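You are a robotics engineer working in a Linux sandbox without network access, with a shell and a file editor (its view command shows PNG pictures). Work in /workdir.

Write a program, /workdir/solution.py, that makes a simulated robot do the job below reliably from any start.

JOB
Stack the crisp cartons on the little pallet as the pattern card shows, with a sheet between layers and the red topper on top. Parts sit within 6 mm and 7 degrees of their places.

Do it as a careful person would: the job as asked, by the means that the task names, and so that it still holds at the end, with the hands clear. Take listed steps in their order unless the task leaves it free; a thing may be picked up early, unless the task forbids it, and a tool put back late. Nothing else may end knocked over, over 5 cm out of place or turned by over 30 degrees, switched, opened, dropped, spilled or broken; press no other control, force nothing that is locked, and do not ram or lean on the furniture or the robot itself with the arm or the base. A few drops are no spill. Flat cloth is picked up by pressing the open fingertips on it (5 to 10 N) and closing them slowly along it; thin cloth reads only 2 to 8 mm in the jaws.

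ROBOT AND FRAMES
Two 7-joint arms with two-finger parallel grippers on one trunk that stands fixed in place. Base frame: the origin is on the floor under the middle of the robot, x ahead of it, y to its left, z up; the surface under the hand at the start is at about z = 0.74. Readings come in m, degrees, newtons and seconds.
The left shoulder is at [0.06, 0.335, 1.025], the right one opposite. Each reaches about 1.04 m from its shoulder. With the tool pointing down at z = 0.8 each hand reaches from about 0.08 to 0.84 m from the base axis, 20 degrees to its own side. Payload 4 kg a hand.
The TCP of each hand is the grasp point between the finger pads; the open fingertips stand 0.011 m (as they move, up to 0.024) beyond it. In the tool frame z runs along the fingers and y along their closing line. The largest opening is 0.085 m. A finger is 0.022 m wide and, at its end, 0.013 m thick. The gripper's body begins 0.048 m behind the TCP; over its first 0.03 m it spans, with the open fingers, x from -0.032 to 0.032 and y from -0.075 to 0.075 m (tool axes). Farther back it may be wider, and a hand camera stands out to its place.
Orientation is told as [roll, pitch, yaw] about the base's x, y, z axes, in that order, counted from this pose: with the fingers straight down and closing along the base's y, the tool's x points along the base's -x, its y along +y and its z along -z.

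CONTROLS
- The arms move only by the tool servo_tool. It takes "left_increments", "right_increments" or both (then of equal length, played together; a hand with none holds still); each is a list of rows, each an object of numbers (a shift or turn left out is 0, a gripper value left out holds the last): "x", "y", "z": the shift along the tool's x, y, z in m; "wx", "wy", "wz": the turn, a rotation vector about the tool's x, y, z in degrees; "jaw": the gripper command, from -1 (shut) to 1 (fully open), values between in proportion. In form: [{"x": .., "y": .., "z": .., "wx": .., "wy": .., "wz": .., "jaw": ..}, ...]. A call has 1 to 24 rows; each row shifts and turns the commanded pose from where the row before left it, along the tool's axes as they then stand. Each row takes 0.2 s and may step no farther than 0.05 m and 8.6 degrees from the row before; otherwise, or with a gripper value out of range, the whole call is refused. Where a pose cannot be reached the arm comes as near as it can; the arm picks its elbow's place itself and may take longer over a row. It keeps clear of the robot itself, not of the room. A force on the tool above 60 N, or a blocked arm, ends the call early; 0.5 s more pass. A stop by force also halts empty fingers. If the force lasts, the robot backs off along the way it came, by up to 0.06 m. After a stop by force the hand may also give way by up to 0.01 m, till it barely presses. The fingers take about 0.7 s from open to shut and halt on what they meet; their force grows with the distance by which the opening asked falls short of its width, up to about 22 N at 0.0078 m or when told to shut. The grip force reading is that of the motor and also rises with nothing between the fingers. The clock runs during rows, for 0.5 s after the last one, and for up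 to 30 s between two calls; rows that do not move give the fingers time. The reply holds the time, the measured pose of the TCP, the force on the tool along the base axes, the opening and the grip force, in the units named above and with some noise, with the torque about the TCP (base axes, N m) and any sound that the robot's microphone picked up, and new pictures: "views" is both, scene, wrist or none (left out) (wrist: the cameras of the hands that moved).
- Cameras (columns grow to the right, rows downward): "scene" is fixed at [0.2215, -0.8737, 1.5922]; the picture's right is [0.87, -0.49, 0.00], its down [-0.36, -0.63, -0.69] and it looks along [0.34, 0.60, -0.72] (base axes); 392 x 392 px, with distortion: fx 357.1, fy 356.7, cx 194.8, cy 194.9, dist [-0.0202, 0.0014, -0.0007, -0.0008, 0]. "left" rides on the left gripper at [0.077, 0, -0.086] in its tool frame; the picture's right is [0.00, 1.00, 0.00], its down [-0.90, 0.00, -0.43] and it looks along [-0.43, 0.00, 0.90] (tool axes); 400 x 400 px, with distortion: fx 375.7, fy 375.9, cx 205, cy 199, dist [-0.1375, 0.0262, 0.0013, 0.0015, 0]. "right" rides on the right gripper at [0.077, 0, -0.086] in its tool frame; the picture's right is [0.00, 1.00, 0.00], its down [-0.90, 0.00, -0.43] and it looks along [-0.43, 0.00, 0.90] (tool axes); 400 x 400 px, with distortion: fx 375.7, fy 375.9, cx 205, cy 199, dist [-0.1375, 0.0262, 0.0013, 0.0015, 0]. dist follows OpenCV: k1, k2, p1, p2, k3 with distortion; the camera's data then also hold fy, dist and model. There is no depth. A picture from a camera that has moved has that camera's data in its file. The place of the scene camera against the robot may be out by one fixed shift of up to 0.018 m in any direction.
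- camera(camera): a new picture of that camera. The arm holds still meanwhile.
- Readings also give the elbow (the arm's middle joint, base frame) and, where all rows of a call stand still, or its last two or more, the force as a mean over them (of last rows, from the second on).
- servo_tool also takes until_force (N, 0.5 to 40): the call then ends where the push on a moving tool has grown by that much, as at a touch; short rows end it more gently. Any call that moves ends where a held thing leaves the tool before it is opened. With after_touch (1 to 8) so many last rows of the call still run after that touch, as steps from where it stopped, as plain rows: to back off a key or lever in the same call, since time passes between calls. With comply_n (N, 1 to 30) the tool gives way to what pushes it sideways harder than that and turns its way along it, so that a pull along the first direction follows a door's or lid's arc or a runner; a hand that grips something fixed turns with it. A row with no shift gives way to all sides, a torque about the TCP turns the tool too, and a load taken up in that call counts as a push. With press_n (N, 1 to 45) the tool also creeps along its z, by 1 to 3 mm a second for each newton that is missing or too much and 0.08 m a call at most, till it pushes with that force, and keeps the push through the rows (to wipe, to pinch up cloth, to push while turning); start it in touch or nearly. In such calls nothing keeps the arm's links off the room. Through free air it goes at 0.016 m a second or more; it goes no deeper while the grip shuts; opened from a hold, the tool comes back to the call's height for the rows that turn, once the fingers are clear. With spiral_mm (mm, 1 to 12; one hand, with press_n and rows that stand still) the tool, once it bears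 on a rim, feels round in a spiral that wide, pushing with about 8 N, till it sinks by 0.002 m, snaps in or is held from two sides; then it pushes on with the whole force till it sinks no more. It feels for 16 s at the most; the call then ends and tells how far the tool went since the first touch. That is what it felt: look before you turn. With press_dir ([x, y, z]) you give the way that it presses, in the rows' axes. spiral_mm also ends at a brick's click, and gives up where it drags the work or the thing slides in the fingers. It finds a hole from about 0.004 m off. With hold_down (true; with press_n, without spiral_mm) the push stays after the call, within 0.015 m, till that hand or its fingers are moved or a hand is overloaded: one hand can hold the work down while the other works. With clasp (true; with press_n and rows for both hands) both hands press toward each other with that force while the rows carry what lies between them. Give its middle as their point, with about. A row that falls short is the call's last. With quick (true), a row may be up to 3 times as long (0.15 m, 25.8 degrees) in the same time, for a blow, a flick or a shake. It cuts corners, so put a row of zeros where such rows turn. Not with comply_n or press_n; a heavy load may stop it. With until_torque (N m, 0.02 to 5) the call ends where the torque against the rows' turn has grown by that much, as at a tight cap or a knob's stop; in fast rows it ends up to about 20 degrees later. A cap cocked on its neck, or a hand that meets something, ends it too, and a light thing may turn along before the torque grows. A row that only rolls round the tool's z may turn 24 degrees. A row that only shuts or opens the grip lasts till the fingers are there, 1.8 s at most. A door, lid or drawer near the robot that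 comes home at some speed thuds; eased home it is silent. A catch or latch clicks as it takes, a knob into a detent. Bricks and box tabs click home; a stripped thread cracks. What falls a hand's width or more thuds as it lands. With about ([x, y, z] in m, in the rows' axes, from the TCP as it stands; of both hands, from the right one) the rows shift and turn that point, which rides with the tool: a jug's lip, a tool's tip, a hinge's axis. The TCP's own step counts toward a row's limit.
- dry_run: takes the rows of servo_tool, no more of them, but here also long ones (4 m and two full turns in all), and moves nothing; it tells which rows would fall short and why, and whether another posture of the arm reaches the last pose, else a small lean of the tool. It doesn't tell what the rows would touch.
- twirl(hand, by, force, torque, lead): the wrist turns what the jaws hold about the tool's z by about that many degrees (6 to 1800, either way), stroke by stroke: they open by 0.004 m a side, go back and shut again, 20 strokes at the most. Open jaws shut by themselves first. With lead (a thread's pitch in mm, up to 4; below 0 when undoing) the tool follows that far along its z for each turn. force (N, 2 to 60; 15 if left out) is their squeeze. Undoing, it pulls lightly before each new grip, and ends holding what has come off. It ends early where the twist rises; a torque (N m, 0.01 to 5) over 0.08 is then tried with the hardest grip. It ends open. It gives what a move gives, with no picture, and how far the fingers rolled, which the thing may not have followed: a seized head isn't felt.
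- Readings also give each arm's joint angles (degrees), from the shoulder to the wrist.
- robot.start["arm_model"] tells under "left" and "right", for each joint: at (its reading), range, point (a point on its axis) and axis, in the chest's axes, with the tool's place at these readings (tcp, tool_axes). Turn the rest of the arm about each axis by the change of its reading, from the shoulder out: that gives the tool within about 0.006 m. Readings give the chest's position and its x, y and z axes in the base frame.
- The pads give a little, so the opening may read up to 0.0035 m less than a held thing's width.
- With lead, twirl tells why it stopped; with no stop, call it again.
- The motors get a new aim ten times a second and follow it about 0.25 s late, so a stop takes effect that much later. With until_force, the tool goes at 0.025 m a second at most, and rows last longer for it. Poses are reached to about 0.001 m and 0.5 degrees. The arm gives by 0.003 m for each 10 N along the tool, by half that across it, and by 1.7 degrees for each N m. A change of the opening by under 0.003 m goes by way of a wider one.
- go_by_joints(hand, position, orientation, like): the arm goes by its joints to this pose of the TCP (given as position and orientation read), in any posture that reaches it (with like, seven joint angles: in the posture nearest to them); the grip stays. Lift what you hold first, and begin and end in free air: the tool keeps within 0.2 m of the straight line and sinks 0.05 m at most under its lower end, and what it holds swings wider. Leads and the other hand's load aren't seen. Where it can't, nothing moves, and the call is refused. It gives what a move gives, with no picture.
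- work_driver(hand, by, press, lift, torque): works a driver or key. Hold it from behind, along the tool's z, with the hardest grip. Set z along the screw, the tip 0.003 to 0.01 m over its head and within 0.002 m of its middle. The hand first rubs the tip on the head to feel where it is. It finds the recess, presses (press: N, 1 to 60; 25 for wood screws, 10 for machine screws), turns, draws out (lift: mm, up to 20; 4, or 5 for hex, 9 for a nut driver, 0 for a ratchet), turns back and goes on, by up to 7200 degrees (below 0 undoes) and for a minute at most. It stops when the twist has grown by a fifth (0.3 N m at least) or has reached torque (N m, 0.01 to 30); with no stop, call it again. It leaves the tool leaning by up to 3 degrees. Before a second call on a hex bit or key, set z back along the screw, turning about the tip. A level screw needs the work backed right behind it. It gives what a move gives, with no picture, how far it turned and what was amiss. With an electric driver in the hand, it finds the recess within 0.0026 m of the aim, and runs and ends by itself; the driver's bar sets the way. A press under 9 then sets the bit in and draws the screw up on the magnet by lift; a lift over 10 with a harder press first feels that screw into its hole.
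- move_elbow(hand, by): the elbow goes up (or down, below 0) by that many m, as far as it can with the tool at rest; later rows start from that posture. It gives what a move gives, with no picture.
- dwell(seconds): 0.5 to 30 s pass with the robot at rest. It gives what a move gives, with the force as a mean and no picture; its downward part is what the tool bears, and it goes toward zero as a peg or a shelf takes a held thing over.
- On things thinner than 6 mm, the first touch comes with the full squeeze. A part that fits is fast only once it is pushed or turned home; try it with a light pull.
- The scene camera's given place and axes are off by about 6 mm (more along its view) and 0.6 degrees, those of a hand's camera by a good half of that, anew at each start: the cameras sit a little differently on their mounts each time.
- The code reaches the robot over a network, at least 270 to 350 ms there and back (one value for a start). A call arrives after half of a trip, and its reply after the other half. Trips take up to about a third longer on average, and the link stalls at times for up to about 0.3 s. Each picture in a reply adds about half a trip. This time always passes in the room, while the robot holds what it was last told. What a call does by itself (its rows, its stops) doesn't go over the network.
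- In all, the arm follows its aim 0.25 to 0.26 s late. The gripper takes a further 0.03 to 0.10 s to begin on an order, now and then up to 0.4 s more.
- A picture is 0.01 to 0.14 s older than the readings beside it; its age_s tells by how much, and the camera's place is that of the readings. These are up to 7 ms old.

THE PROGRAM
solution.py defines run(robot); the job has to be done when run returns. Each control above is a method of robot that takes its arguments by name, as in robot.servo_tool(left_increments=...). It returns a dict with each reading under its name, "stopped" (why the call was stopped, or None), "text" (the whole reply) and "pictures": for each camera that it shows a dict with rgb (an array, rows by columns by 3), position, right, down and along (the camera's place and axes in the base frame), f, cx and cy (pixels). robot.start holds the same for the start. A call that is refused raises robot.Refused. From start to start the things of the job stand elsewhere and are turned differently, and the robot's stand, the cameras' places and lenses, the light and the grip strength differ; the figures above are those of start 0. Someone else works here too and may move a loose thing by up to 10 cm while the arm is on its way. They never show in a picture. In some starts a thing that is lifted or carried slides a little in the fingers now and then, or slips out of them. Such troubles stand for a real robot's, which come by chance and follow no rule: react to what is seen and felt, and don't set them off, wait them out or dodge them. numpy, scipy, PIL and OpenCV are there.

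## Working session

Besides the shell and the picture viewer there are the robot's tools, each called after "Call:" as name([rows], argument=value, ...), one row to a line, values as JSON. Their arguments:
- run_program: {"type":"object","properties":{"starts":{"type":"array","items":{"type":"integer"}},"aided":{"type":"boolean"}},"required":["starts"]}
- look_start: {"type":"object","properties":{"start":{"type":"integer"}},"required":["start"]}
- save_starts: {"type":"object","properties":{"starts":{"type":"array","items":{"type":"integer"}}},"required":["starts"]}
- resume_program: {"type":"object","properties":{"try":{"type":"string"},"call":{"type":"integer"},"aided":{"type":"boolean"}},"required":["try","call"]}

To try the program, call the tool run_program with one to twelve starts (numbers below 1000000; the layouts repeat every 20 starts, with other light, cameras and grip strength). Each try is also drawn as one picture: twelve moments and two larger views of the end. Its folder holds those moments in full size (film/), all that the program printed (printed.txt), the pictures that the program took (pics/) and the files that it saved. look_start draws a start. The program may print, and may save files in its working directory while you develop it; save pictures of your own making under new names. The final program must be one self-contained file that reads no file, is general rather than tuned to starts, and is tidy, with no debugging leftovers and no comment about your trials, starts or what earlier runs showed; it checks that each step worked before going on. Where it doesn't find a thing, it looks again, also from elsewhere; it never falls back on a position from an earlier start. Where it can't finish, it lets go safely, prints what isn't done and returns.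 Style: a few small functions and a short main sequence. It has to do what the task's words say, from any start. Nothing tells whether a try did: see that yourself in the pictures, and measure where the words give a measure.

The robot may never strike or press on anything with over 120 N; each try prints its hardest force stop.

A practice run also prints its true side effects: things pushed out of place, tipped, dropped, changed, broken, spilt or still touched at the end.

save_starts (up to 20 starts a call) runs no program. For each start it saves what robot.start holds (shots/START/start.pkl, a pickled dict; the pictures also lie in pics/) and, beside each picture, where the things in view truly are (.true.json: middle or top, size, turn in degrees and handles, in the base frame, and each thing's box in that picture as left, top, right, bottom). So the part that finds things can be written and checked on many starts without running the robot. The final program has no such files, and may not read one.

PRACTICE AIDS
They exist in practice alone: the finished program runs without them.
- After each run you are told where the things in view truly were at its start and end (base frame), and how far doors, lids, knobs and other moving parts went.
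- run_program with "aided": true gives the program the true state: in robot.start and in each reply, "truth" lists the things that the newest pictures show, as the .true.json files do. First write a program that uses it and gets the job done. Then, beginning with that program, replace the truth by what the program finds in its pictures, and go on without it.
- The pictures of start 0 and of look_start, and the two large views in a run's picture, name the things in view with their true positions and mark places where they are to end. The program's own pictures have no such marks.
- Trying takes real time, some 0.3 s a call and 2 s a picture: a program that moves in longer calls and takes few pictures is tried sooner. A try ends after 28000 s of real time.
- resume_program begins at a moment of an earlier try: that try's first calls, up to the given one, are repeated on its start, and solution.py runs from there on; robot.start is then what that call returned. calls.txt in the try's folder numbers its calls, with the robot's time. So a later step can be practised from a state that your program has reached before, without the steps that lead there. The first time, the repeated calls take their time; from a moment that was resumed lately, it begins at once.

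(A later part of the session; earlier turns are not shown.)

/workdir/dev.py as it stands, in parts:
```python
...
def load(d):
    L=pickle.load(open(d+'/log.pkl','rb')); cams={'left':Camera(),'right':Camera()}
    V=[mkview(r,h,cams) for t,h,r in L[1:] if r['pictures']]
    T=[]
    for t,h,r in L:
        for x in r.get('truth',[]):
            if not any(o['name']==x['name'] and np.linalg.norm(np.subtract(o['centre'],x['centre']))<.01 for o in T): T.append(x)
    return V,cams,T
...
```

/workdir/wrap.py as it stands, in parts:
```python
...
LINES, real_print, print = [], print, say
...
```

```bash
cd /workdir && cat src/d_job.py; cat wrap.py build.py
```

```text
# ---------------------------------------------------------------- the bench

STOCK = {"pallet": 1, **dict.fromkeys(COLOURS, 4), "sheet": 2, "topper": 1}
SUPPORT = {"sheet": 0.5, "topper": 0.6}    # the share of edges needed to believe in a thing
# Places of the TCP (x, y, yaw) from which the hands look over the bench.
LOOKOUTS = {"right": ((0.55, -0.15, -90), (0.55, -0.42, -90), (0.48, -0.50, -180),
                      (0.50, -0.20, -180), (0.42, -0.55, -270), (0.58, -0.33, -270)),
            "left": ((0.45, 0.00, 90), (0.58, 0.15, 90), (0.55, 0.26, 180),
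                     (0.48, 0.05, 180), (0.41, 0.32, 270), (0.57, 0.15, 270))}


class Unfinished(Exception):
    """The job can't go on."""


def believed(thing, share):
    return share >= SUPPORT.get(thing.kind, 0.7)


class Bench:
    """The two arms and what is known about the things."""

    def __init__(self, robot):
        self.right, self.left = self.arms = Arm(robot, "right"), Arm(robot, "left")
        self.built, self.loose = [], []
        self.level = TABLE

    @property
    def things(self):
        return self.built + self.loose

    def of(self, kind):
        return [thing for thing in self.loose if thing.kind == kind]

    def park(self, arm):
        if np.linalg.norm((arm.tool - arm.home)[:3, 3]) > 0.03:
            arm.move(*arm.route(arm.home, self.things))

    def travel(self, arm, goal):
        """Brings the hand to the goal, or as near over it as is clear."""
        self.park(self.left if arm is self.right else self.right)
        arm.move(*arm.route(goal, [thing for thing in self.things if thing is not arm.load]))

    def look_from(self, arm, x, y, z, yaw):
        self.travel(arm, frame(x, y, z, yaw=yaw) @ FINGERS_DOWN)
        return arm.look()

    def look_over(self, attempt):
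        views = []
        for arm in self.arms:
            arm.set_fingers(OPEN)
            views += [self.look_from(arm, x - 0.015 * attempt, y, 1.10 + 0.02 * attempt, yaw + 15 * attempt * arm.sign)
                      for x, y, yaw in LOOKOUTS[arm.side]]
        return views

    def look_closely(self, arm, x, y, z):
        arm.set_fingers(OPEN)
        return [self.look_from(arm, x, y - 0.04 * side, z + 0.17, 90 * side) for side in (-1, 1)]

    def rough_finds(self, kind, views, count):
        """Guesses at where things of this kind are, on the table or on the stack."""
        if kind == "pallet":
            return guesses(kind, frame(z=TABLE + PALLET_HEIGHT), TABLE + PALLET_HEIGHT, views, [], count)
        if kind == "sheet":
            found = guesses(kind, frame(z=TABLE + 0.085, roll=90), TABLE + SHEET[1], views, self.things, count)
            return found + guesses(kind, frame(z=self.level + SHEET[2] / 2), self.level + SHEET[2], views, self.things, 1)
        found = []
        for floor in {TABLE, self.level}:
            if kind == "topper":
                plates = guesses(kind, frame(z=floor), floor + TOPPER_PLATE, views, self.things, 1)
                found += [Thing(kind, plate.pose @ frame(yaw=yaw)) for plate in plates for yaw in (0, 90)]
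            else:
                found += guesses(kind, frame(z=floor + CARTON[2] / 2), floor + CARTON[2], views, self.things, count)
        return found

    def missing(self):
        return {kind: count - sum(thing.kind == kind for thing in self.things)
                for kind, count in STOCK.items() if sum(thing.kind == kind for thing in self.things) < count}

    def update(self, views):
        """Keeps the loose things that the pictures bear out, and finds the missing ones."""
        things = self.things
        self.loose = [thing for thing in self.loose if believed(thing, locate(thing, views, things))]
        for kind, count in self.missing().items():
            finds = self.rough_finds(kind, views, count + 2)
            shares = [locate(find, views, [thing for thing in self.things if not overlap(thing, find)]) for find in finds]
            for i in np.argsort(shares)[::-1]:
                if (kind in self.missing() and believed(finds[i], shares[i])
                        and not any(overlap(thing, finds[i]) for thing in self.things)):
                    self.loose.append(finds[i])

    def first_look(self):
        """Finds the things and, with the surest of them, the error of the cameras' mounts."""
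        views = self.look_over(0)
        cameras = [arm.camera for arm in self.arms]
        for kind, count in (("pallet", 1), *((colour, 3) for colour in COLOURS)):
            self.loose += self.rough_finds(kind, views, count)
        fit(self.loose, views, reaches=(7, 6, 4, 3, 2, 2), cameras=cameras)
        self.survey(views)
        if not self.of("pallet"):
            raise Unfinished("the pallet wasn't found")
        pallet = self.of("pallet")[0]
        views += self.look_closely(self.left, *pallet.place + (0, 0.25, 0.02))
        views += self.look_closely(self.right, *pallet.place)
        sure = [thing for thing in self.loose if thing.kind in ("pallet", *COLOURS)]
        fit(sure, views, [thing for thing in self.loose if thing not in sure], (4, 3, 2, 2, 2), cameras=cameras)
        self.update(views)
        self.settle_level([pallet], pallet.place[2])
        return frame(*pallet.place, yaw=angles(pallet.pose)[2] % 180 - 90)

    def survey(self, views=None):
        """Looks over the whole bench, and again from elsewhere while something is missing."""
        views = views or self.look_over(0)
        self.update(views)
        for attempt in (1, 2):
            if self.missing():
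                views += self.look_over(attempt)
                self.update(views)

    def settle_level(self, things, top):
        self.built += things
        self.loose = [thing for thing in self.loose if thing not in things]
        self.level = top


def overlap(one, other):
    return np.linalg.norm(one.place - other.place) < 0.045


# ---------------------------------------------------------------- handling

def misfit(thing, place):
    """How far the thing is from its place, as a share of what is allowed."""
    error = inv(place) @ thing.pose
    period = 90 if thing.kind == "sheet" else 180
    turns = (angles(error) + (180, 180, period / 2)) % (360, 360, period) - (180, 180, period / 2)
    return max(np.linalg.norm(error[:3, 3]) / 0.006, np.abs(turns).max() / 7)


def pick_up(bench, plan):
    arm, thing = plan.arm, plan.thing
    bench.travel(arm, shifted(thing.pose @ plan.grip, z=HOVER))
    arm.set_fingers(OPEN)
    expected = thing.pose
    if not believed(thing, locate(thing, [arm.look()], bench.things)) or misfit(thing, expected) > 1.5:
        raise Mishap(f"the {thing.kind} part isn't where it was")
    arm.set_fingers(plan.opening)
    tool = thing.pose @ plan.grip
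    arm.settle(shifted(tool, z=0.042))
    if arm.feel(tool, 4) > 0.005:
        arm.move(shifted(arm.tool, z=HOVER))
        raise Mishap(f"the fingers landed on something at the {thing.kind} part")
    arm.set_fingers(GRIPS[thing.kind].squeeze)
    held = Thing(thing.kind, arm.tool @ inv(plan.grip))
    if not arm.holds(held) or (thing.kind != "sheet" and not sits_well(arm, held)):
        let_go(arm, plan.opening)
        raise Mishap(f"the {thing.kind} part wasn't gripped as meant")
    arm.load, arm.grip = thing, inv(held.pose) @ arm.tool


def sits_well(arm, held):
    """Measures how a thing sits in the fingers before it is lifted, and keeps the picture."""
    view, expected = arm.look(), held.pose
    fit([held], [view], [], (4, 3, 2), gripped)
    arm.taken = view, held.pose
    return believed(held, support(held, [view], [])[1]) and misfit(held, expected) < 1.3


def check_grip(arm):
    """Sees how the load sits in the fingers now; it may have slid."""
    view, thing = arm.look(), Thing(arm.load.kind, arm.load.pose)
    if thing.kind == "topper":
        sure = believed(thing, locate(thing, [view], [], gripped, (0.02, 0.001, 0.025, 0.3)))
    else:
        sure = follow_slide(thing, *arm.taken, view) > 0.85
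    if not sure:
        raise Mishap(f"the {thing.kind} part has slid far in the fingers")
    arm.grip = inv(thing.pose) @ arm.tool


def let_go(arm, opening):
    arm.load = None
    arm.set_fingers(opening)
    arm.move(shifted(arm.tool, z=HOVER + 0.01))


def put_down(bench, arm, place):
    thing = arm.load
    others = [other for other in bench.things if other is not thing]
    bench.travel(arm, shifted(place @ arm.grip, z=0.03))
    check_grip(arm)
    if place_gap(thing, arm.grip, place, others) < 0:
        raise Mishap(f"the {thing.kind} part has slid too far to be set down here")
    arm.settle(shifted(place @ arm.grip, z=thing.place[2] - place[2, 3]))
    if arm.feel(shifted(place @ arm.grip, z=0.012), 3) > 0.005:
        raise Mishap(f"the {thing.kind} part landed on something")
    check_grip(arm)
    arm.settle(shifted(place @ arm.grip, z=0.006))
    arm.feel(shifted(place @ arm.grip, z=-0.025), 2.5)
    let_go(arm, thing.shape[-1][1][1] + RELEASE)
    thing.pose = place
    arm.set_fingers(OPEN)
    if not believed(thing, locate(thing, [arm.look()], others)):
        raise Mishap(f"the {thing.kind} part isn't where it was set down")


def spare_places(bench, thing):
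    """Free places on the table beside the pallet, the nearest first."""
    x, y, _ = bench.built[0].place
    others = [other for other in bench.things if other is not thing]
    height = TABLE + (CARTON[2] / 2 if thing.kind in COLOURS else 0)
    places = [frame(x + ahead, y + side * aside, height, yaw=yaw) for aside in np.arange(0.19, 0.42, 0.03)
              for side in (1, -1) for ahead in np.arange(-0.07, 0.19, 0.03) for yaw in (90, 0)]
    return [place for place in places if clearance(apply(place, EDGES[thing.kind][0]), others) > 0.03]


def next_plan(bench, candidates, places):
    """The best way to fill the first of the places that leaves the others easy to reach."""
    costs = np.array([[least_strain(bench.arms, thing, place) for place in places[1:]] for thing in candidates])
    options = []
    for i, thing in enumerate(candidates):
        rest = np.delete(costs, i, axis=0)
        later = rest[linear_sum_assignment(rest)].sum()
        options += [plan._replace(cost=plan.cost + later) for plan in plans(bench.arms, thing, places[0], bench.things)]
    return cheapest(options)


def making_room(bench, candidates, place):
    """A way to set one carton aside after which the place can be filled."""
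    spots = [place[:3, 3]] + [thing.place for thing in candidates]
    for thing in bench.loose:
        if thing.kind in COLOURS and np.linalg.norm(thing.place - spots, axis=1).min() < 0.13:
            for spare in spare_places(bench, thing)[::3][:6]:
                plan = cheapest(plans(bench.arms, thing, spare, bench.things))
                after = [Thing(thing.kind, spare) if other is thing else other for other in bench.things]
                if plan and any(cheapest(plans(bench.arms, moved, place, after))
                                for moved, other in zip(after, bench.things) if other in candidates):
                    return plan
    raise Mishap(f"no way was found to bring a {candidates[0].kind} part")


def bring_part(bench, candidates, places):
    plan = next_plan(bench, candidates, places) or making_room(bench, candidates, places[0])
    origin = plan.thing.pose
    pick_up(bench, plan)
    try:
        put_down(bench, plan.arm, plan.place)
    finally:
        if plan.arm.load:
            put_back(bench, plan.arm, origin)


def lay_sheet(bench, sheet, place):
    """Lays a sheet from the rack on the stack, sticking out on the right, where the finger is."""
    arm, spec = bench.right, GRIPS["sheet"]
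    grip = frame(roll=-90) @ frame(z=spec.height, yaw=0 if sheet.pose[1, 0] < 0 else 180) @ FINGERS_DOWN
    pick_up(bench, Plan(0, arm, sheet, grip, spec.openings[0], place))
    x, y, z = place[:3, 3]
    arm.move(shifted(arm.tool, z=0.055), frame(x + 0.13, y - 0.04, 1.09, yaw=-90) @ FINGERS_DOWN)
    far_edge = place @ frame(0, SHEET[1] / 2 - 0.022, 0.006, roll=-65, yaw=180) @ FINGERS_DOWN
    tool = far_edge @ frame(z=-spec.height - SHEET[1] / 2)
    bench.travel(arm, tool)
    arm.settle(shifted(tool, z=0.025))
    arm.feel(tool, 2)
    arm.load = None
    arm.set_fingers(OPEN)
    arm.feel(shifted(arm.tool, z=-0.025), 3)
    arm.move(shifted(arm.tool, y=-0.05), shifted(arm.tool, y=-0.06, z=0.10))
    sheet.pose = shifted(place, y=-0.025)
    if not believed(sheet, locate(sheet, bench.look_closely(arm, x, y, z), bench.things, spread=(0.04, 0.04, 0.5))):
        raise Mishap("the sheet isn't on the stack")


def square_sheet(bench, sheet, place):
    """Pushes the edge that sticks out most till it is flush with the cartons."""
    arm = bench.right
    edges = apply(sheet.pose, EDGES["sheet"][0])
    sides = [frame(*place[:3, 3], yaw=angles(place)[2] + yaw) for yaw in (0, 90, 180, 270)]
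    out, side = max(((apply(inv(side), edges)[:, 0].max(), side) for side in sides), key=lambda pair: pair[0])
    flush, start = (side @ frame(x=edge + 0.011, z=fingertip(OPEN) - 0.008) for edge in (SHEET[0] / 2 + 0.001, out + 0.008))
    turn = min((frame(yaw=yaw) @ FINGERS_DOWN for yaw in (0, 180)), key=lambda turn: arm.strain(start @ turn) + (turn[0, 0] > 0) * 0.1)
    arm.set_fingers(OPEN)
    bench.travel(arm, shifted(start @ turn, z=0.04))
    arm.settle(shifted(start @ turn, z=0.02))
    if arm.feel(start @ turn, 2) < 0.003:
        arm.feel(flush @ turn, 3)
        arm.move(arm.tool @ inv(turn) @ frame(x=0.008) @ turn)
    arm.move(shifted(arm.tool, z=0.05))
    if not believed(sheet, locate(sheet, bench.look_closely(arm, *place[:3, 3]), bench.things, spread=(0.04, 0.04, 0.5))):
        raise Mishap("the sheet isn't on the stack")


def recover(bench):
    """Sets down whatever is still held, and looks over the bench afresh."""
    for arm in bench.arms:
        if arm.load:
            arm.feel(shifted(arm.tool, z=TABLE + 0.03 - arm.tool[2, 3]), 3)
            let_go(arm, OPEN)
    bench.survey()


def put_back(bench, arm, origin):
    thing = arm.load
    bench.travel(arm, shifted(origin @ arm.grip, z=0.03))
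    arm.feel(shifted(origin @ arm.grip, z=-0.025), 2.5)
    let_go(arm, thing.shape[-1][1][1] + RELEASE)
    thing.pose = origin


# ---------------------------------------------------------------- the job

def pattern(pallet):
    """The levels of the stack from the bottom up: kind, places and the height of the top."""
    base = pallet
    for colour, hand in LAYERS:
        if base is not pallet:
            yield "sheet", [shifted(base, z=SHEET[2] / 2)], base[2, 3] + SHEET[2]
            base = shifted(base, z=SHEET[2])
        yield colour, [base @ frame(yaw=hand * yaw) @ frame(PINWHEEL[1], hand * PINWHEEL[0], CARTON[2] / 2, yaw=90)
                       for yaw in (0, 90, 180, 270)], base[2, 3] + CARTON[2]
        base = shifted(base, z=CARTON[2])
    yield "topper", [base @ frame(yaw=90)], base[2, 3] + TOPPER_HEIGHT


def build_level(bench, kind, places, top):
    """Works at one level till a look from above shows all of its parts in their places."""
    checked = False
    for _ in range(len(places) + 10):
        seated = [thing for thing in bench.of(kind) if min(misfit(thing, place) for place in places) < 0.6]
        empty = [place for place in places if all(misfit(thing, place) >= 0.6 for thing in seated)]
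        candidates = [thing for thing in bench.of(kind) if thing not in seated]
        if checked and not empty:
            return bench.settle_level(seated, top)
        if empty and not candidates:
            raise Unfinished(f"a {kind} part wasn't found")
        try:
            checked = False
            if not empty:
                views = bench.look_closely(bench.right, *bench.built[0].place[:2], top - 0.02)
                if not all([believed(thing, locate(thing, views, bench.things)) for thing in seated]):
                    raise Mishap(f"a {kind} part isn't where it was set down")
                checked = True
            elif kind == "sheet":
                sheet = min(candidates, key=lambda thing: np.linalg.norm(thing.place - empty[0][:3, 3]))
                (square_sheet if abs(sheet.pose[2, 2]) > 0.9 else lay_sheet)(bench, sheet, empty[0])
            else:
                bring_part(bench, candidates, empty)
        except Mishap as mishap:
            print("Looking again:", mishap)
            recover(bench)
    raise Unfinished(f"the {kind} level didn't come right")


def run(robot):
    bench = Bench(robot)
    try:
        for level in pattern(bench.first_look()):
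            build_level(bench, *level)
        print("The stack is complete.")
    except (Unfinished, Mishap, robot.Refused) as reason:
        print("Not done:", reason)
    for arm in bench.arms:
        bench.park(arm)


# ================================================================ development only
import pickle, time
np.set_printoptions(precision=1, suppress=True, linewidth=200)
MAX_MISHAPS, MAX_CLOCK = 3, 1500
LOG, STATE = [], {"truth": [], "clock": 0, "n": 0, "t0": time.time()}


class Spy:
    def __init__(self, robot):
        self.robot, self.start, self.Refused = robot, robot.start, robot.Refused

    def __getattr__(self, name):
        def call(**k):
            r = getattr(self.robot, name)(**k)
            STATE["n"] += 1
            STATE["clock"] = r.get("clock", STATE["clock"])
            if r.get("pictures"):
                STATE["truth"] = r.get("truth", [])
            LOG.append((STATE["n"], name, k, r))
            side = "left" if "left_increments" in k or k.get("hand") == "left" else "right"
            if (r.get("stopped") and "as much as" not in r["stopped"]) or r.get("heard"):
                say("  !!", side, r.get("stopped"), r.get("heard"), r[side + "_position"], r[side + "_grip_width"])
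            j = r.get(side + "_joint angles")
            if j and (j[1] < 0 or abs(j[0]) > 120 or abs(j[2]) > 150 or abs(j[6]) > 172 or j[3] > 143):
                say("  joints", side, j, r[side + "_position"])
            return r
        return call


def say(*a):
    LINES.append(" ".join(map(str, ("[%d %.0fs]" % (STATE["n"], STATE["clock"]), *a))))
    if str(a[0]).startswith(("Look", "Not", "The", "end", "  !!")):
        real_print(LINES[-1][:150])


LINES, real_print, print = [], print, say


def true_error(thing):
    def kind(t):
        w = t["name"].split()
        return w[0] if w[-1] == "carton" else w[-1]
    c = [t for t in STATE["truth"] if kind(t) == thing.kind]
    if not c:
        return None
    t = min(c, key=lambda t: np.linalg.norm(thing.place - t["centre"]))
    p = apply(thing.pose, (0, 0, {"topper": TOPPER_HEIGHT / 2, "pallet": -0.016}.get(thing.kind, 0)))
    per = 90 if thing.kind == "sheet" else 180
    return np.r_[(p - t["centre"]) * 1e3, (angles(thing.pose)[2] - t["yaw"] + per / 2) % per - per / 2, t["tilt"]]


def traced():
    g = globals()
    real = dict(g)

    def locate_(thing, views, others, freedom=resting, **k):
        before = thing.pose
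        share = real["locate"](thing, views, others, freedom, **k) if "spread" not in k or True else 0
        if len(views) <= 2:
            e = inv(before) @ thing.pose
            say("   locate", thing.kind, freedom.__name__, "%.2f" % share, "moved", e[:3, 3] * 1e3, angles(e), "err", true_error(thing))
            LOG.append((STATE["n"], "locate", dict(kind=thing.kind, before=before, after=thing.pose, share=share, free=freedom.__name__,
                        others=[(o.kind, o.pose) for o in others if o is not thing], n=len(views), mount=views[0].camera.mount, grey=views[0].camera.grey), None))
        return share
    g["locate"] = lambda thing, views, others, freedom=resting, spread=None: locate_(thing, views, others, freedom, **({"spread": spread} if spread else {}))

    def pick_up_(bench, plan):
        say("pick", plan.thing.kind, plan.arm.side, "cost %.1f" % plan.cost, plan.thing.place * 1e3, "->", plan.place[:3, 3] * 1e3, "grip", plan.grip[0, 3], angles(plan.grip @ FINGERS_DOWN), plan.opening)
        real["pick_up"](bench, plan)
        say("   held", plan.arm.opening, plan.arm.reading[plan.arm.side + "_gripper_force"])
    g["pick_up"] = pick_up_

    def follow_(thing, then, pose_then, now):
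        before = thing.pose
        alike = real["follow_slide"](thing, then, pose_then, now)
        e = inv(before) @ thing.pose
        say("   follow", thing.kind, "%.2f" % alike, "moved", e[:3, 3] * 1e3, angles(e), "err", true_error(thing))
        LOG.append((STATE["n"], "follow", dict(kind=thing.kind, before=before, after=thing.pose, then=pose_then, mount=now.camera.mount, grey=now.camera.grey), None))
        return alike
    g["follow_slide"] = follow_

    def sits_(arm, held):
        before = held.pose
        ok = real["sits_well"](arm, held)
        e = inv(before) @ held.pose
        say("   sits", held.kind, ok, support(held, [arm.taken[0]], []), "moved", e[:3, 3] * 1e3, angles(e), "err", true_error(held))
        return ok
    g["sits_well"] = sits_

    def recover_(bench):
        STATE["mishaps"] = STATE.get("mishaps", 0) + 1
        if STATE["mishaps"] > MAX_MISHAPS or STATE["clock"] > MAX_CLOCK:
            raise Unfinished("development cap")
        real["recover"](bench)
    g["recover"] = recover_

    update = Bench.update

    def update_(self, views):
        update(self, views)
        if self.missing() and len(views) > 20 and self.built:
            raise Unfinished("development cap: %s" % self.missing())
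        say("update: missing", self.missing(), " ".join("%s%d,%d,%d/%d" % (t.kind[0], *t.place * 1e3, angles(t.pose)[2]) for t in self.loose) if self.missing() or self.built else "",
            [(a.camera.mount[:3, 3] * 1e3, angles(a.camera.mount)) for a in self.arms] if not self.built else "")
    Bench.update = update_

    level = Bench.settle_level

    def level_(self, things, top):
        say("LEVEL done", things[0].kind, [true_error(t) for t in things], "real %.0f" % (time.time() - STATE["t0"]))
        level(self, things, top)
    Bench.settle_level = level_


real_run = run


def run(robot):
    traced()
    try:
        real_run(Spy(robot))
    finally:
        pickle.dump(LOG, open("log.pkl", "wb"))
        open("full.txt", "w").write("\n".join(LINES))
        say("end, real %.0f" % (time.time() - STATE["t0"]))
import glob,sys
s=''.join(open(f).read() for f in sorted(glob.glob('/workdir/src/[a-z]_*.py')))
if 'dev' in sys.argv: s+=open('/workdir/wrap.py').read()
open('/workdir/solution.py','w').write(s); compile(s,'solution.py','exec'); print(s.count('\n'),'lines')
```

```bash
cd /workdir && nproc && ls runs && python3 -c "
import json,glob
for f in sorted(glob.glob('shots/0/pics/*.true.json'))[:1]+sorted(glob.glob('start0/pics/*.json'))[:0]:
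    d=json.load(open(f))
    for t in (d if isinstance(d,list) else d.get('things',d)):
        if 'topper' in t['name'] or 'card' in t['name'] or 'pallet' in t['name']: print(t)
"; python3 build.py dev
```

```text
2
002_start1
003_start0
004_start0
005_start0
005_start1
005_start3
005_start8
006_start0
006_start13
007_start112
007_start139
007_start22
007_start44
007_start67
007_start89
008_start0
009_start0
009_start3
009_start8
{'name': 'display topper', 'centre': [0.633, -0.383, 0.775], 'size': [0.172, 0.172, 0.071], 'yaw': -15.0, 'tilt': 0, 'foot_top_z': [0.74, 0.811]}
{'name': 'display pallet', 'centre': [0.47, -0.16, 0.756], 'size': [0.17, 0.17, 0.032], 'yaw': -90.0, 'tilt': 0, 'foot_top_z': [0.74, 0.772]}
1174 lines
```

View /workdir/start0/pics/000_scene.png

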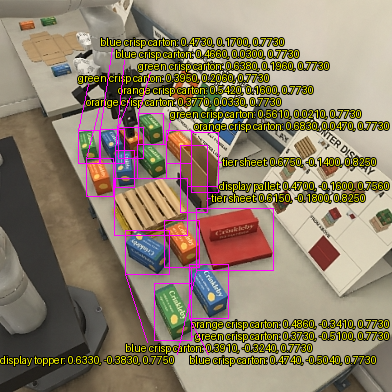

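Call:
run_program(starts=[0,3,205,210], aided=true)

```text
start 0: the program ran to its end; ended at 1133 s after 476 calls; force stops 0; side effects: none; picture: runs/010_start0/film.png
truly, at the start (base frame, m): orange crisp carton middle [0.377, 0.033, 0.773], turned -95.0 degrees; orange crisp carton middle [0.486, -0.341, 0.773], turned -89.0 degrees; orange crisp carton middle [0.542, 0.16, 0.773], turned -88.0 degrees; orange crisp carton middle [0.683, 0.047, 0.773], turned -87.0 degrees; tier sheet middle [0.615, -0.18, 0.825], turned -90.0 degrees; green crisp carton middle [0.395, 0.206, 0.773], turned -101.0 degrees; green crisp carton middle [0.561, 0.021, 0.773], turned -85.0 degrees; green crisp carton middle [0.373, -0.51, 0.773], turned -92.0 degrees; green crisp carton middle [0.638, 0.196, 0.773], turned -89.0 degrees; tier sheet middle [0.675, -0.14, 0.825], turned -90.0 degrees; blue crisp carton middle [0.466, 0.03, 0.773], turned -110.0 degrees; blue crisp carton middle [0.391, -0.324, 0.773], turned 116.0 degrees; blue crisp carton middle [0.473, 0.17, 0.773], turned -90.0 degrees; blue crisp carton middle [0.474, -0.504, 0.773], turned -91.0 degrees; display topper middle [0.633, -0.383, 0.775], turned -15.0 degrees; display pallet middle [0.47, -0.16, 0.756], turned -90.0 degrees
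truly, at the end (base frame, m): orange crisp carton middle [0.525, -0.132, 0.805], turned -90.0 degrees; orange crisp carton middle [0.415, -0.186, 0.805], turned 90.0 degrees; orange crisp carton middle [0.498, -0.214, 0.805], turned -180.0 degrees; orange crisp carton middle [0.443, -0.103, 0.805], turned -180.0 degrees; tier sheet middle [0.47, -0.16, 0.839], turned -180.0 degrees; green crisp carton middle [0.498, -0.105, 0.874], turned -180.0 degrees; green crisp carton middle [0.525, -0.187, 0.874], turned -90.0 degrees; green crisp carton middle [0.444, -0.215, 0.874], turned 0.0 degrees; green crisp carton middle [0.415, -0.131, 0.874], turned -90.0 degrees; tier sheet middle [0.469, -0.16, 0.908], turned 180.0 degrees; blue crisp carton middle [0.498, -0.214, 0.943], turned -180.0 degrees; blue crisp carton middle [0.443, -0.105, 0.943], turned 180.0 degrees; blue crisp carton middle [0.415, -0.186, 0.943], turned -90.0 degrees; blue crisp carton middle [0.524, -0.132, 0.943], turned 90.0 degrees; display topper middle [0.47, -0.159, 0.993], turned 90.0 degrees
[424 983s] Looking again: the topper part isn't where it was set down
[475 1119s] Not done: development cap: {'topper': 1}
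[476 1132s] end, real 1277

start 3: the program ran to its end; ended at 1279 s after 520 calls; force stops 0; side effects: none; picture: runs/010_start3/film.png
truly, at the start (base frame, m): orange crisp carton middle [0.326, -0.032, 0.773], turned -56.0 degrees; orange crisp carton middle [0.416, -0.4, 0.773], turned -82.0 degrees; orange crisp carton middle [0.496, 0.183, 0.773], turned -92.0 degrees; orange crisp carton middle [0.62, -0.018, 0.773], turned -83.0 degrees; tier sheet middle [0.565, -0.23, 0.825], turned -90.0 degrees; green crisp carton middle [0.343, 0.103, 0.773], turned -104.0 degrees; green crisp carton middle [0.511, 0.024, 0.773], turned -77.0 degrees; green crisp carton middle [0.347, -0.543, 0.773], turned -95.0 degrees; green crisp carton middle [0.611, 0.161, 0.773], turned -110.0 degrees; tier sheet middle [0.625, -0.19, 0.825], turned -90.0 degrees; blue crisp carton middle [0.427, -0.013, 0.773], turned -83.0 degrees; blue crisp carton middle [0.325, -0.386, 0.773], turned -86.0 degrees; blue crisp carton middle [0.425, 0.124, 0.773], turned -93.0 degrees; blue crisp carton middle [0.426, -0.579, 0.773], turned -84.0 degrees; display topper middle [0.563, -0.489, 0.775], turned -91.0 degrees; display pallet middle [0.42, -0.21, 0.756], turned -90.0 degrees
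truly, at the end (base frame, m): orange crisp carton middle [0.448, -0.264, 0.805], turned 180.0 degrees; orange crisp carton middle [0.393, -0.154, 0.805], turned 0.0 degrees; orange crisp carton middle [0.364, -0.237, 0.805], turned -90.0 degrees; orange crisp carton middle [0.474, -0.182, 0.805], turned -90.0 degrees; tier sheet middle [0.42, -0.211, 0.839], turned -180.0 degrees; green crisp carton middle [0.394, -0.264, 0.874], turned 180.0 degrees; green crisp carton middle [0.475, -0.237, 0.874], turned -90.0 degrees; green crisp carton middle [0.449, -0.155, 0.874], turned 180.0 degrees; green crisp carton middle [0.366, -0.183, 0.874], turned -91.0 degrees; blue crisp carton middle [0.475, -0.18, 0.943], turned -90.0 degrees; display topper middle [0.42, -0.209, 0.993], turned -90.0 degrees; blue taster pack middle [0.42, 0.83, 0.756], turned 1.0 degrees
[394 946s] Looking again: the blue part wasn't gripped as meant
[468 1121s] Looking again: the topper part isn't where it was set down
[519 1267s] Not done: development cap: {'topper': 1}
[520 1278s] end, real 1421

start 205: the program ran to its end; ended at 494 s after 178 calls; force stops 0; side effects: none; picture: runs/010_start205/film.png
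truly, at the start (base frame, m): orange crisp carton middle [0.286, 0.044, 0.773], turned -90.0 degrees; orange crisp carton middle [0.376, -0.365, 0.773], turned -99.0 degrees; orange crisp carton middle [0.458, 0.167, 0.773], turned -89.0 degrees; orange crisp carton middle [0.548, 0.021, 0.773], turned -74.0 degrees; tier sheet middle [0.515, -0.18, 0.825], turned -90.0 degrees; green crisp carton middle [0.266, 0.167, 0.773], turned -92.0 degrees; green crisp carton middle [0.455, 0.036, 0.773], turned -92.0 degrees; green crisp carton middle [0.298, -0.51, 0.773], turned -84.0 degrees; green crisp carton middle [0.576, 0.158, 0.773], turned -122.0 degrees; tier sheet middle [0.575, -0.14, 0.825], turned -90.0 degrees; blue crisp carton middle [0.365, 0.034, 0.773], turned -87.0 degrees; blue crisp carton middle [0.285, -0.379, 0.773], turned -77.0 degrees; blue crisp carton middle [0.365, 0.184, 0.773], turned -83.0 degrees; blue crisp carton middle [0.386, -0.489, 0.773], turned -94.0 degrees; display topper middle [0.57, -0.395, 0.775], turned -82.0 degrees; display pallet middle [0.37, -0.16, 0.756], turned -90.0 degrees
truly, at the end (base frame, m): orange crisp carton middle [0.286, 0.044, 0.773], turned -90.0 degrees; orange crisp carton middle [0.376, -0.365, 0.773], turned -99.0 degrees; orange crisp carton middle [0.424, -0.135, 0.805], turned -90.0 degrees; orange crisp carton middle [0.548, 0.021, 0.773], turned -74.0 degrees; tier sheet middle [0.515, -0.18, 0.825], turned -90.0 degrees; green crisp carton middle [0.266, 0.167, 0.773], turned -92.0 degrees; green crisp carton middle [0.455, 0.036, 0.773], turned -92.0 degrees; green crisp carton middle [0.298, -0.51, 0.773], turned -84.0 degrees; green crisp carton middle [0.576, 0.158, 0.773],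 turned -122.0 degrees; tier sheet middle [0.577, -0.143, 0.825], turned -90.0 degrees; blue crisp carton middle [0.365, 0.034, 0.773], turned -87.0 degrees; blue crisp carton middle [0.285, -0.379, 0.773], turned -77.0 degrees; blue crisp carton middle [0.365, 0.184, 0.773], turned -83.0 degrees; blue crisp carton middle [0.386, -0.489, 0.773], turned -94.0 degrees; display topper middle [0.57, -0.395, 0.775], turned -82.0 degrees
[70 207s] Looking again: the fingers landed on something at the orange part
[106 301s] Looking again: the fingers landed on something at the orange part
[142 395s] Looking again: the fingers landed on something at the orange part
[177 488s] Looking again: the fingers landed on something at the orange part
[177 488s] Not done: development cap
[178 494s] end, real 517

start 210: the program ran to its end; ended at 1145 s after 485 calls; force stops 0; side effects: none; picture: runs/010_start210/film.png
truly, at the start (base frame, m): orange crisp carton middle [0.313, 0.043, 0.773], turned -93.0 degrees; orange crisp carton middle [0.415, -0.355, 0.773], turned -99.0 degrees; orange crisp carton middle [0.501, 0.174, 0.773], turned -91.0 degrees; orange crisp carton middle [0.618, 0.037, 0.773], turned -115.0 degrees; tier sheet middle [0.565, -0.18, 0.825], turned -90.0 degrees; green crisp carton middle [0.334, 0.2, 0.773], turned -74.0 degrees; green crisp carton middle [0.507, 0.026, 0.773], turned -82.0 degrees; green crisp carton middle [0.312, -0.51, 0.773], turned -90.0 degrees; green crisp carton middle [0.606, 0.183, 0.773], turned 79.0 degrees; tier sheet middle [0.625, -0.14, 0.825], turned -90.0 degrees; blue crisp carton middle [0.413, 0.027, 0.773], turned -88.0 degrees; blue crisp carton middle [0.321, -0.39, 0.773],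 turned -91.0 degrees; blue crisp carton middle [0.419, 0.164, 0.773], turned -94.0 degrees; blue crisp carton middle [0.428, -0.508, 0.773], turned -89.0 degrees; display topper middle [0.58, -0.433, 0.775], turned -89.0 degrees; display pallet middle [0.42, -0.16, 0.756], turned -90.0 degrees
truly, at the end (base frame, m): orange crisp carton middle [0.445, -0.214, 0.805], turned -180.0 degrees; orange crisp carton middle [0.393, -0.104, 0.805], turned 0.0 degrees; orange crisp carton middle [0.476, -0.133, 0.805], turned -90.0 degrees; orange crisp carton middle [0.366, -0.189, 0.805], turned -90.0 degrees; tier sheet middle [0.419, -0.162, 0.839], turned -180.0 degrees; green crisp carton middle [0.394, -0.214, 0.874], turned -180.0 degrees; green crisp carton middle [0.474, -0.187, 0.874], turned -89.0 degrees; green crisp carton middle [0.448, -0.104, 0.874], turned 1.0 degrees; green crisp carton middle [0.366, -0.133, 0.874], turned 91.0 degrees; tier sheet middle [0.423, -0.16, 0.908], turned -180.0 degrees; blue crisp carton middle [0.365, -0.186, 0.943], turned -90.0 degrees; blue crisp carton middle [0.473, -0.131, 0.943], turned -89.0 degrees; blue crisp carton middle [0.392, -0.104, 0.943], turned 0.0 degrees; display topper middle [0.418, -0.16, 0.993], turned 90.0 degrees
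[433 991s] Looking again: the topper part isn't where it was set down
[484 1132s] Not done: development cap: {'topper': 1}
[485 1145s] end, real 1291
```

```bash
cd /workdir && for s in 0 3 210; do echo == $s; grep -n -A14 "pick topper" runs/010_start$s/full.txt | cut -c1-200 | head -16; done; echo; grep -n -B8 -A3 "wasn't gripped" runs/010_start3/full.txt | cut -c1-220; echo; cut -c1-220 runs/010_start205/full.txt | head -40
```

```text
== 0
117:[400 942s] pick topper right cost 0.0 [ 632.7 -382.2  740. ] -> [ 470.  -159.3  976. ] grip 0.0 [0. 0. 0.] 0.05
118-[402 947s]    locate topper resting 1.00 moved [ 0.7 -0.   0. ] [0. 0. 0.] err [-1.   1.   0.5  0.4  0. ]
119-[410 958s]    sits topper True (np.int64(10), np.float64(1.0)) moved [ 0.9 -0.7 -0. ] [-0.  -1.2  0. ] err [-1.2  0.6 -0.3  0.6  0. ]
120-[410 958s]    held 0.0138 13.7
121-[412 965s]    locate topper gripped 1.00 moved [-1.2  0.9  0.3] [-0.   0.1  0. ] err [-0.2 -0.2  0.3  0.1  1. ]
122-[415 970s]    locate topper gripped 1.00 moved [-0.4 -0.1 -0. ] [ 0.   0.3 -0. ] err [ 0.6 -0.   0.6  0.1  1. ]
123-[424 983s]    locate topper resting 0.46 moved [-15.3   7.2   0. ] [ 0.   0.  -0.1] err [ 7.2 15.  18.5 -0.   0. ]
124-[424 983s] Looking again: the topper part isn't where it was set down
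125-[449 1044s] update: missing {'topper': 1}  
126-[475 1119s] Not done: development cap: {'topper': 1}
== 3
124:[448 1083s] pick topper right cost 0.0 [ 561.9 -488.9  740. ] -> [ 419.5 -209.2  976. ] grip 0.0 [0. 0. 0.] 0.05
125-[450 1089s]    locate topper resting 0.95 moved [ 0.4 -0.   0. ] [ 0.   0.  -0.1] err [-1.1  0.5  0.5  0.2  0. ]
126-[457 1099s]    sits topper True (np.int64(12), np.float64(1.0)) moved [0.9 0.8 0.7] [-0.  -1.4  0. ] err [-0.7 -0.6 -0.6 -0.2  0. ]
127-[457 1099s]    held 0.0139 13.8
128-[459 1106s]    locate topper gripped 1.00 moved [-0.7 -0.1  0.2] [ 0.   0.2 -0. ] err [-1.1 -1.1 -0.3  0.1  2. ]
129-[462 1111s]    locate topper gripped 1.00 moved [-0.1  0.1 -0.4] [-0.  0. -0.] err [-1.1 -1.2 -0.3 -0.4  1. ]
130-[468 1121s]    locate topper resting 0.53 moved [-12.7   1.1   0. ] [ 0.  0. -0.] err [ -1.6 -12.9  18.5  -0.1   0. ]
131-[468 1121s] Looking again: the topper part isn't where it was set down
132-[493 1191s] update: missing {'topper': 1}  
133-[519 1267s] Not done: development cap: {'topper': 1}
== 210
117:[410 949s] pick topper right cost 0.0 [ 579.6 -433.5  740. ] -> [ 419.7 -160.3  976. ] grip 0.0 [0. 0. 0.] 0.05
118-[412 955s]    locate topper resting 1.00 moved [0.  0.2 0. ] [0.  0.  0.1] err [-0.6 -0.5  0.5  0.3  0. ]
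119-[420 967s]    sits topper True (np.int64(11), np.float64(1.0)) moved [ 1.2 -0.1  1. ] [-0.  -0.9 -0. ] err [ 0.1 -0.1 -0.6  0.2  0. ]
120-[420 967s]    held 0.0141 16.5
121-[423 976s]    locate topper gripped 1.00 moved [0.1 0.5 0.5] [-0.  -0.9  0. ] err [0.9 0.1 0.7 0.3 1. ]
122-[427 982s]    locate topper gripped 1.00 moved [0.3 0.4 0.1] [ 0.  -0.2 -0. ] err [0.8 0.2 0.8 0.3 2. ]
123-[433 991s]    locate topper resting 0.42 moved [-13.3   5.8   0. ] [0.  0.  0.1] err [ 7.5 13.  18.5  0.4  0. ]
124-[433 991s] Looking again: the topper part isn't where it was set down
125-[458 1054s] update: missing {'topper': 1}  
126-[484 1132s] Not done: development cap: {'topper': 1}

102-[369 893s]    sits blue True (np.int64(25), np.float64(0.9310344827586207)) moved [-0.7  0.6 -3.7] [-0.   0.3 -0. ] err [-0.8  2.1 -2.3  0.2  0. ]
103-[369 893s]    held 0.0487 9.7
104-[372 902s]    follow blue 0.99 moved [-1.4 -0.9 -0.1] [ 0.   0.2 -0. ] err [-0.1 -0.6 -2.5 -0.3  1. ]
105-[377 913s]    follow blue 0.99 moved [-0.3 -0.1 -0.1] [ 0. -0.  0.] err [-0.3 -0.4 -2.6  0.1  1. ]
106-[383 924s]    locate blue resting 0.97 moved [-0.7  0.2  0. ] [0.  0.  0.1] err [-0.2  0.1  0.  -0.   0. ]
107-[383 924s] pick blue right cost 2.3 [ 323.7 -385.2  773. ] -> [ 446.9 -264.   943. ] grip 0.014 [0. 0. 0.] 0.074
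108-[385 931s]    locate blue resting 0.96 moved [-0.4 -0.1  0. ] [ 0.   0.  -0.1] err [-1.1  0.4  0.  -0.1  0. ]
109-[392 942s]    sits blue False (np.int64(7), np.float64(0.64)) moved [ 0.1  0.7 -2.1] [-0.  -0.3 -0. ] err [-0.3 -0.9 -2.2 -0.1  0. ]
110:[394 946s] Looking again: the blue part wasn't gripped as meant
111-[421 1017s] update: missing {} b473,-179,943/89 b392,-154,943/0 b364,-235,943/-89 b322,-385,773/93 t561,-488,740/89 
112-[421 1017s] pick blue right cost 2.4 [ 322.7 -385.2  773. ] -> [ 446.9 -264.   943. ] grip 0.014 [0. 0. 0.] 0.074
113-[424 1029s]    locate blue resting 1.00 moved [-0.5  0.2  0. ] [ 0.   0.  -0.1] err [-0.5  0.3  0.  -0.1  0. ]

[26 69s] update: missing {}  [(array([ 1.2, -2.5, -2.9]), array([-0.1,  0.1, -0.2])), (array([-1.3, -0.7,  0.7]), array([ 0.2, -0. ,  0.2]))]
[35 129s] update: missing {}  [(array([ 0.8, -2.2, -2.9]), array([-0.1,  0.1, -0.1])), (array([-1.8, -0.9,  0.8]), array([0.2, 0.1, 0.2]))]
[35 129s] LEVEL done pallet [array([-0.7, -0.3,  0. ,  0. ,  0. ])] real 187
[35 129s] pick orange left cost 0.0 [457.9 167.3 773. ] -> [ 424.1 -132.8  805. ] grip 0.0 [0. 0. 0.] 0.074
[38 150s]    locate orange resting 1.00 moved [-0.1 -0.2  0. ] [ 0.   0.  -0.2] err [0.  0.2 0.  0.1 0. ]
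[44 160s]    sits orange True (np.int64(27), np.float64(1.0)) moved [ 1.6 -0.4 -4.9] [ 0.   0.2 -0. ] err [ 0.   2.2 -3.9  0.2  0. ]
[44 160s]    held 0.048 12.1
[46 165s]    follow orange 0.99 moved [ 0.4  0.1 -0. ] [ 0.  -0.3 -0. ] err [ 0.5  2.2 -3.9 -0.2  0. ]
[52 177s]    follow orange 0.99 moved [-0.6  0.1  0.1] [-0.   0.5 -0. ] err [ 0.7  2.  -3.9  0.   0. ]
[61 192s]    locate orange resting 0.93 moved [-1.3  0.2  0. ] [ 0.   0.  -0.3] err [-0.1  0.9  0.  -0.3  0. ]
[61 192s] pick orange left cost 0.3 [548.   20.7 773. ] -> [ 341.8 -105.5  805. ] grip 0.0 [0. 0. 0.] 0.074
[63 197s]    locate orange resting 1.00 moved [ 0.7 -0.7  0. ] [0.  0.  0.3] err [ 0.5  0.6  0.  -0.1  0. ]
[70 207s] Looking again: the fingers landed on something at the orange part
[97 279s] update: missing {} o422,-134,805/89 o547,20,773/105 o375,-365,772/81 g575,158,773/57 g454,36,773/88 g296,-510,773/96 b385,-489,772/85 b364,34,773/92 b364,185,773/97 o285,44,772/89 g265,167,773/88 b283,-379,773/
[97 279s] pick orange left cost 0.7 [547.9  20.7 773. ] -> [ 341.8 -105.5  805. ] grip 0.0 [0. 0. 0.] 0.074
[99 291s]    locate orange resting 1.00 moved [ 0.7 -0.6  0. ] [0.  0.  0.3] err [ 0.3  0.5  0.  -0.1  0. ]
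[106 301s] Looking again: the fingers landed on something at the orange part
[133 374s] update: missing {} o422,-134,805/90 o548,20,773/105 o375,-365,772/81 g575,158,773/57 g454,36,773/88 g296,-510,773/96 b385,-489,772/85 b364,34,773/92 b364,184,773/97 o285,44,772/89 g265,167,773/88 b284,-379,773
[133 374s] pick orange left cost 0.6 [548.   20.7 773. ] -> [ 341.8 -105.5  805. ] grip 0.0 [0. 0. 0.] 0.074
[135 385s]    locate orange resting 1.00 moved [ 0.6 -0.4  0. ] [0.  0.  0.1] err [ 0.2  0.4  0.  -0.1  0. ]
[142 395s] Looking again: the fingers landed on something at the orange part
[169 467s] update: missing {} o422,-134,805/89 o547,20,773/105 o375,-365,772/81 g575,158,773/57 g454,36,773/88 g296,-510,773/96 b385,-489,772/85 b364,34,773/92 b364,185,773/97 o285,44,772/89 g265,167,773/88 b284,-379,773
[169 467s] pick orange left cost 0.7 [548.   20.7 773. ] -> [ 341.8 -105.5  805. ] grip 0.0 [0. 0. 0.] 0.074
[171 479s]    locate orange resting 1.00 moved [ 0.7 -0.5  0. ] [0.  0.  0.2] err [ 0.3  0.6  0.  -0.1  0. ]
[177 488s] Looking again: the fingers landed on something at the orange part
[177 488s] Not done: development cap
```

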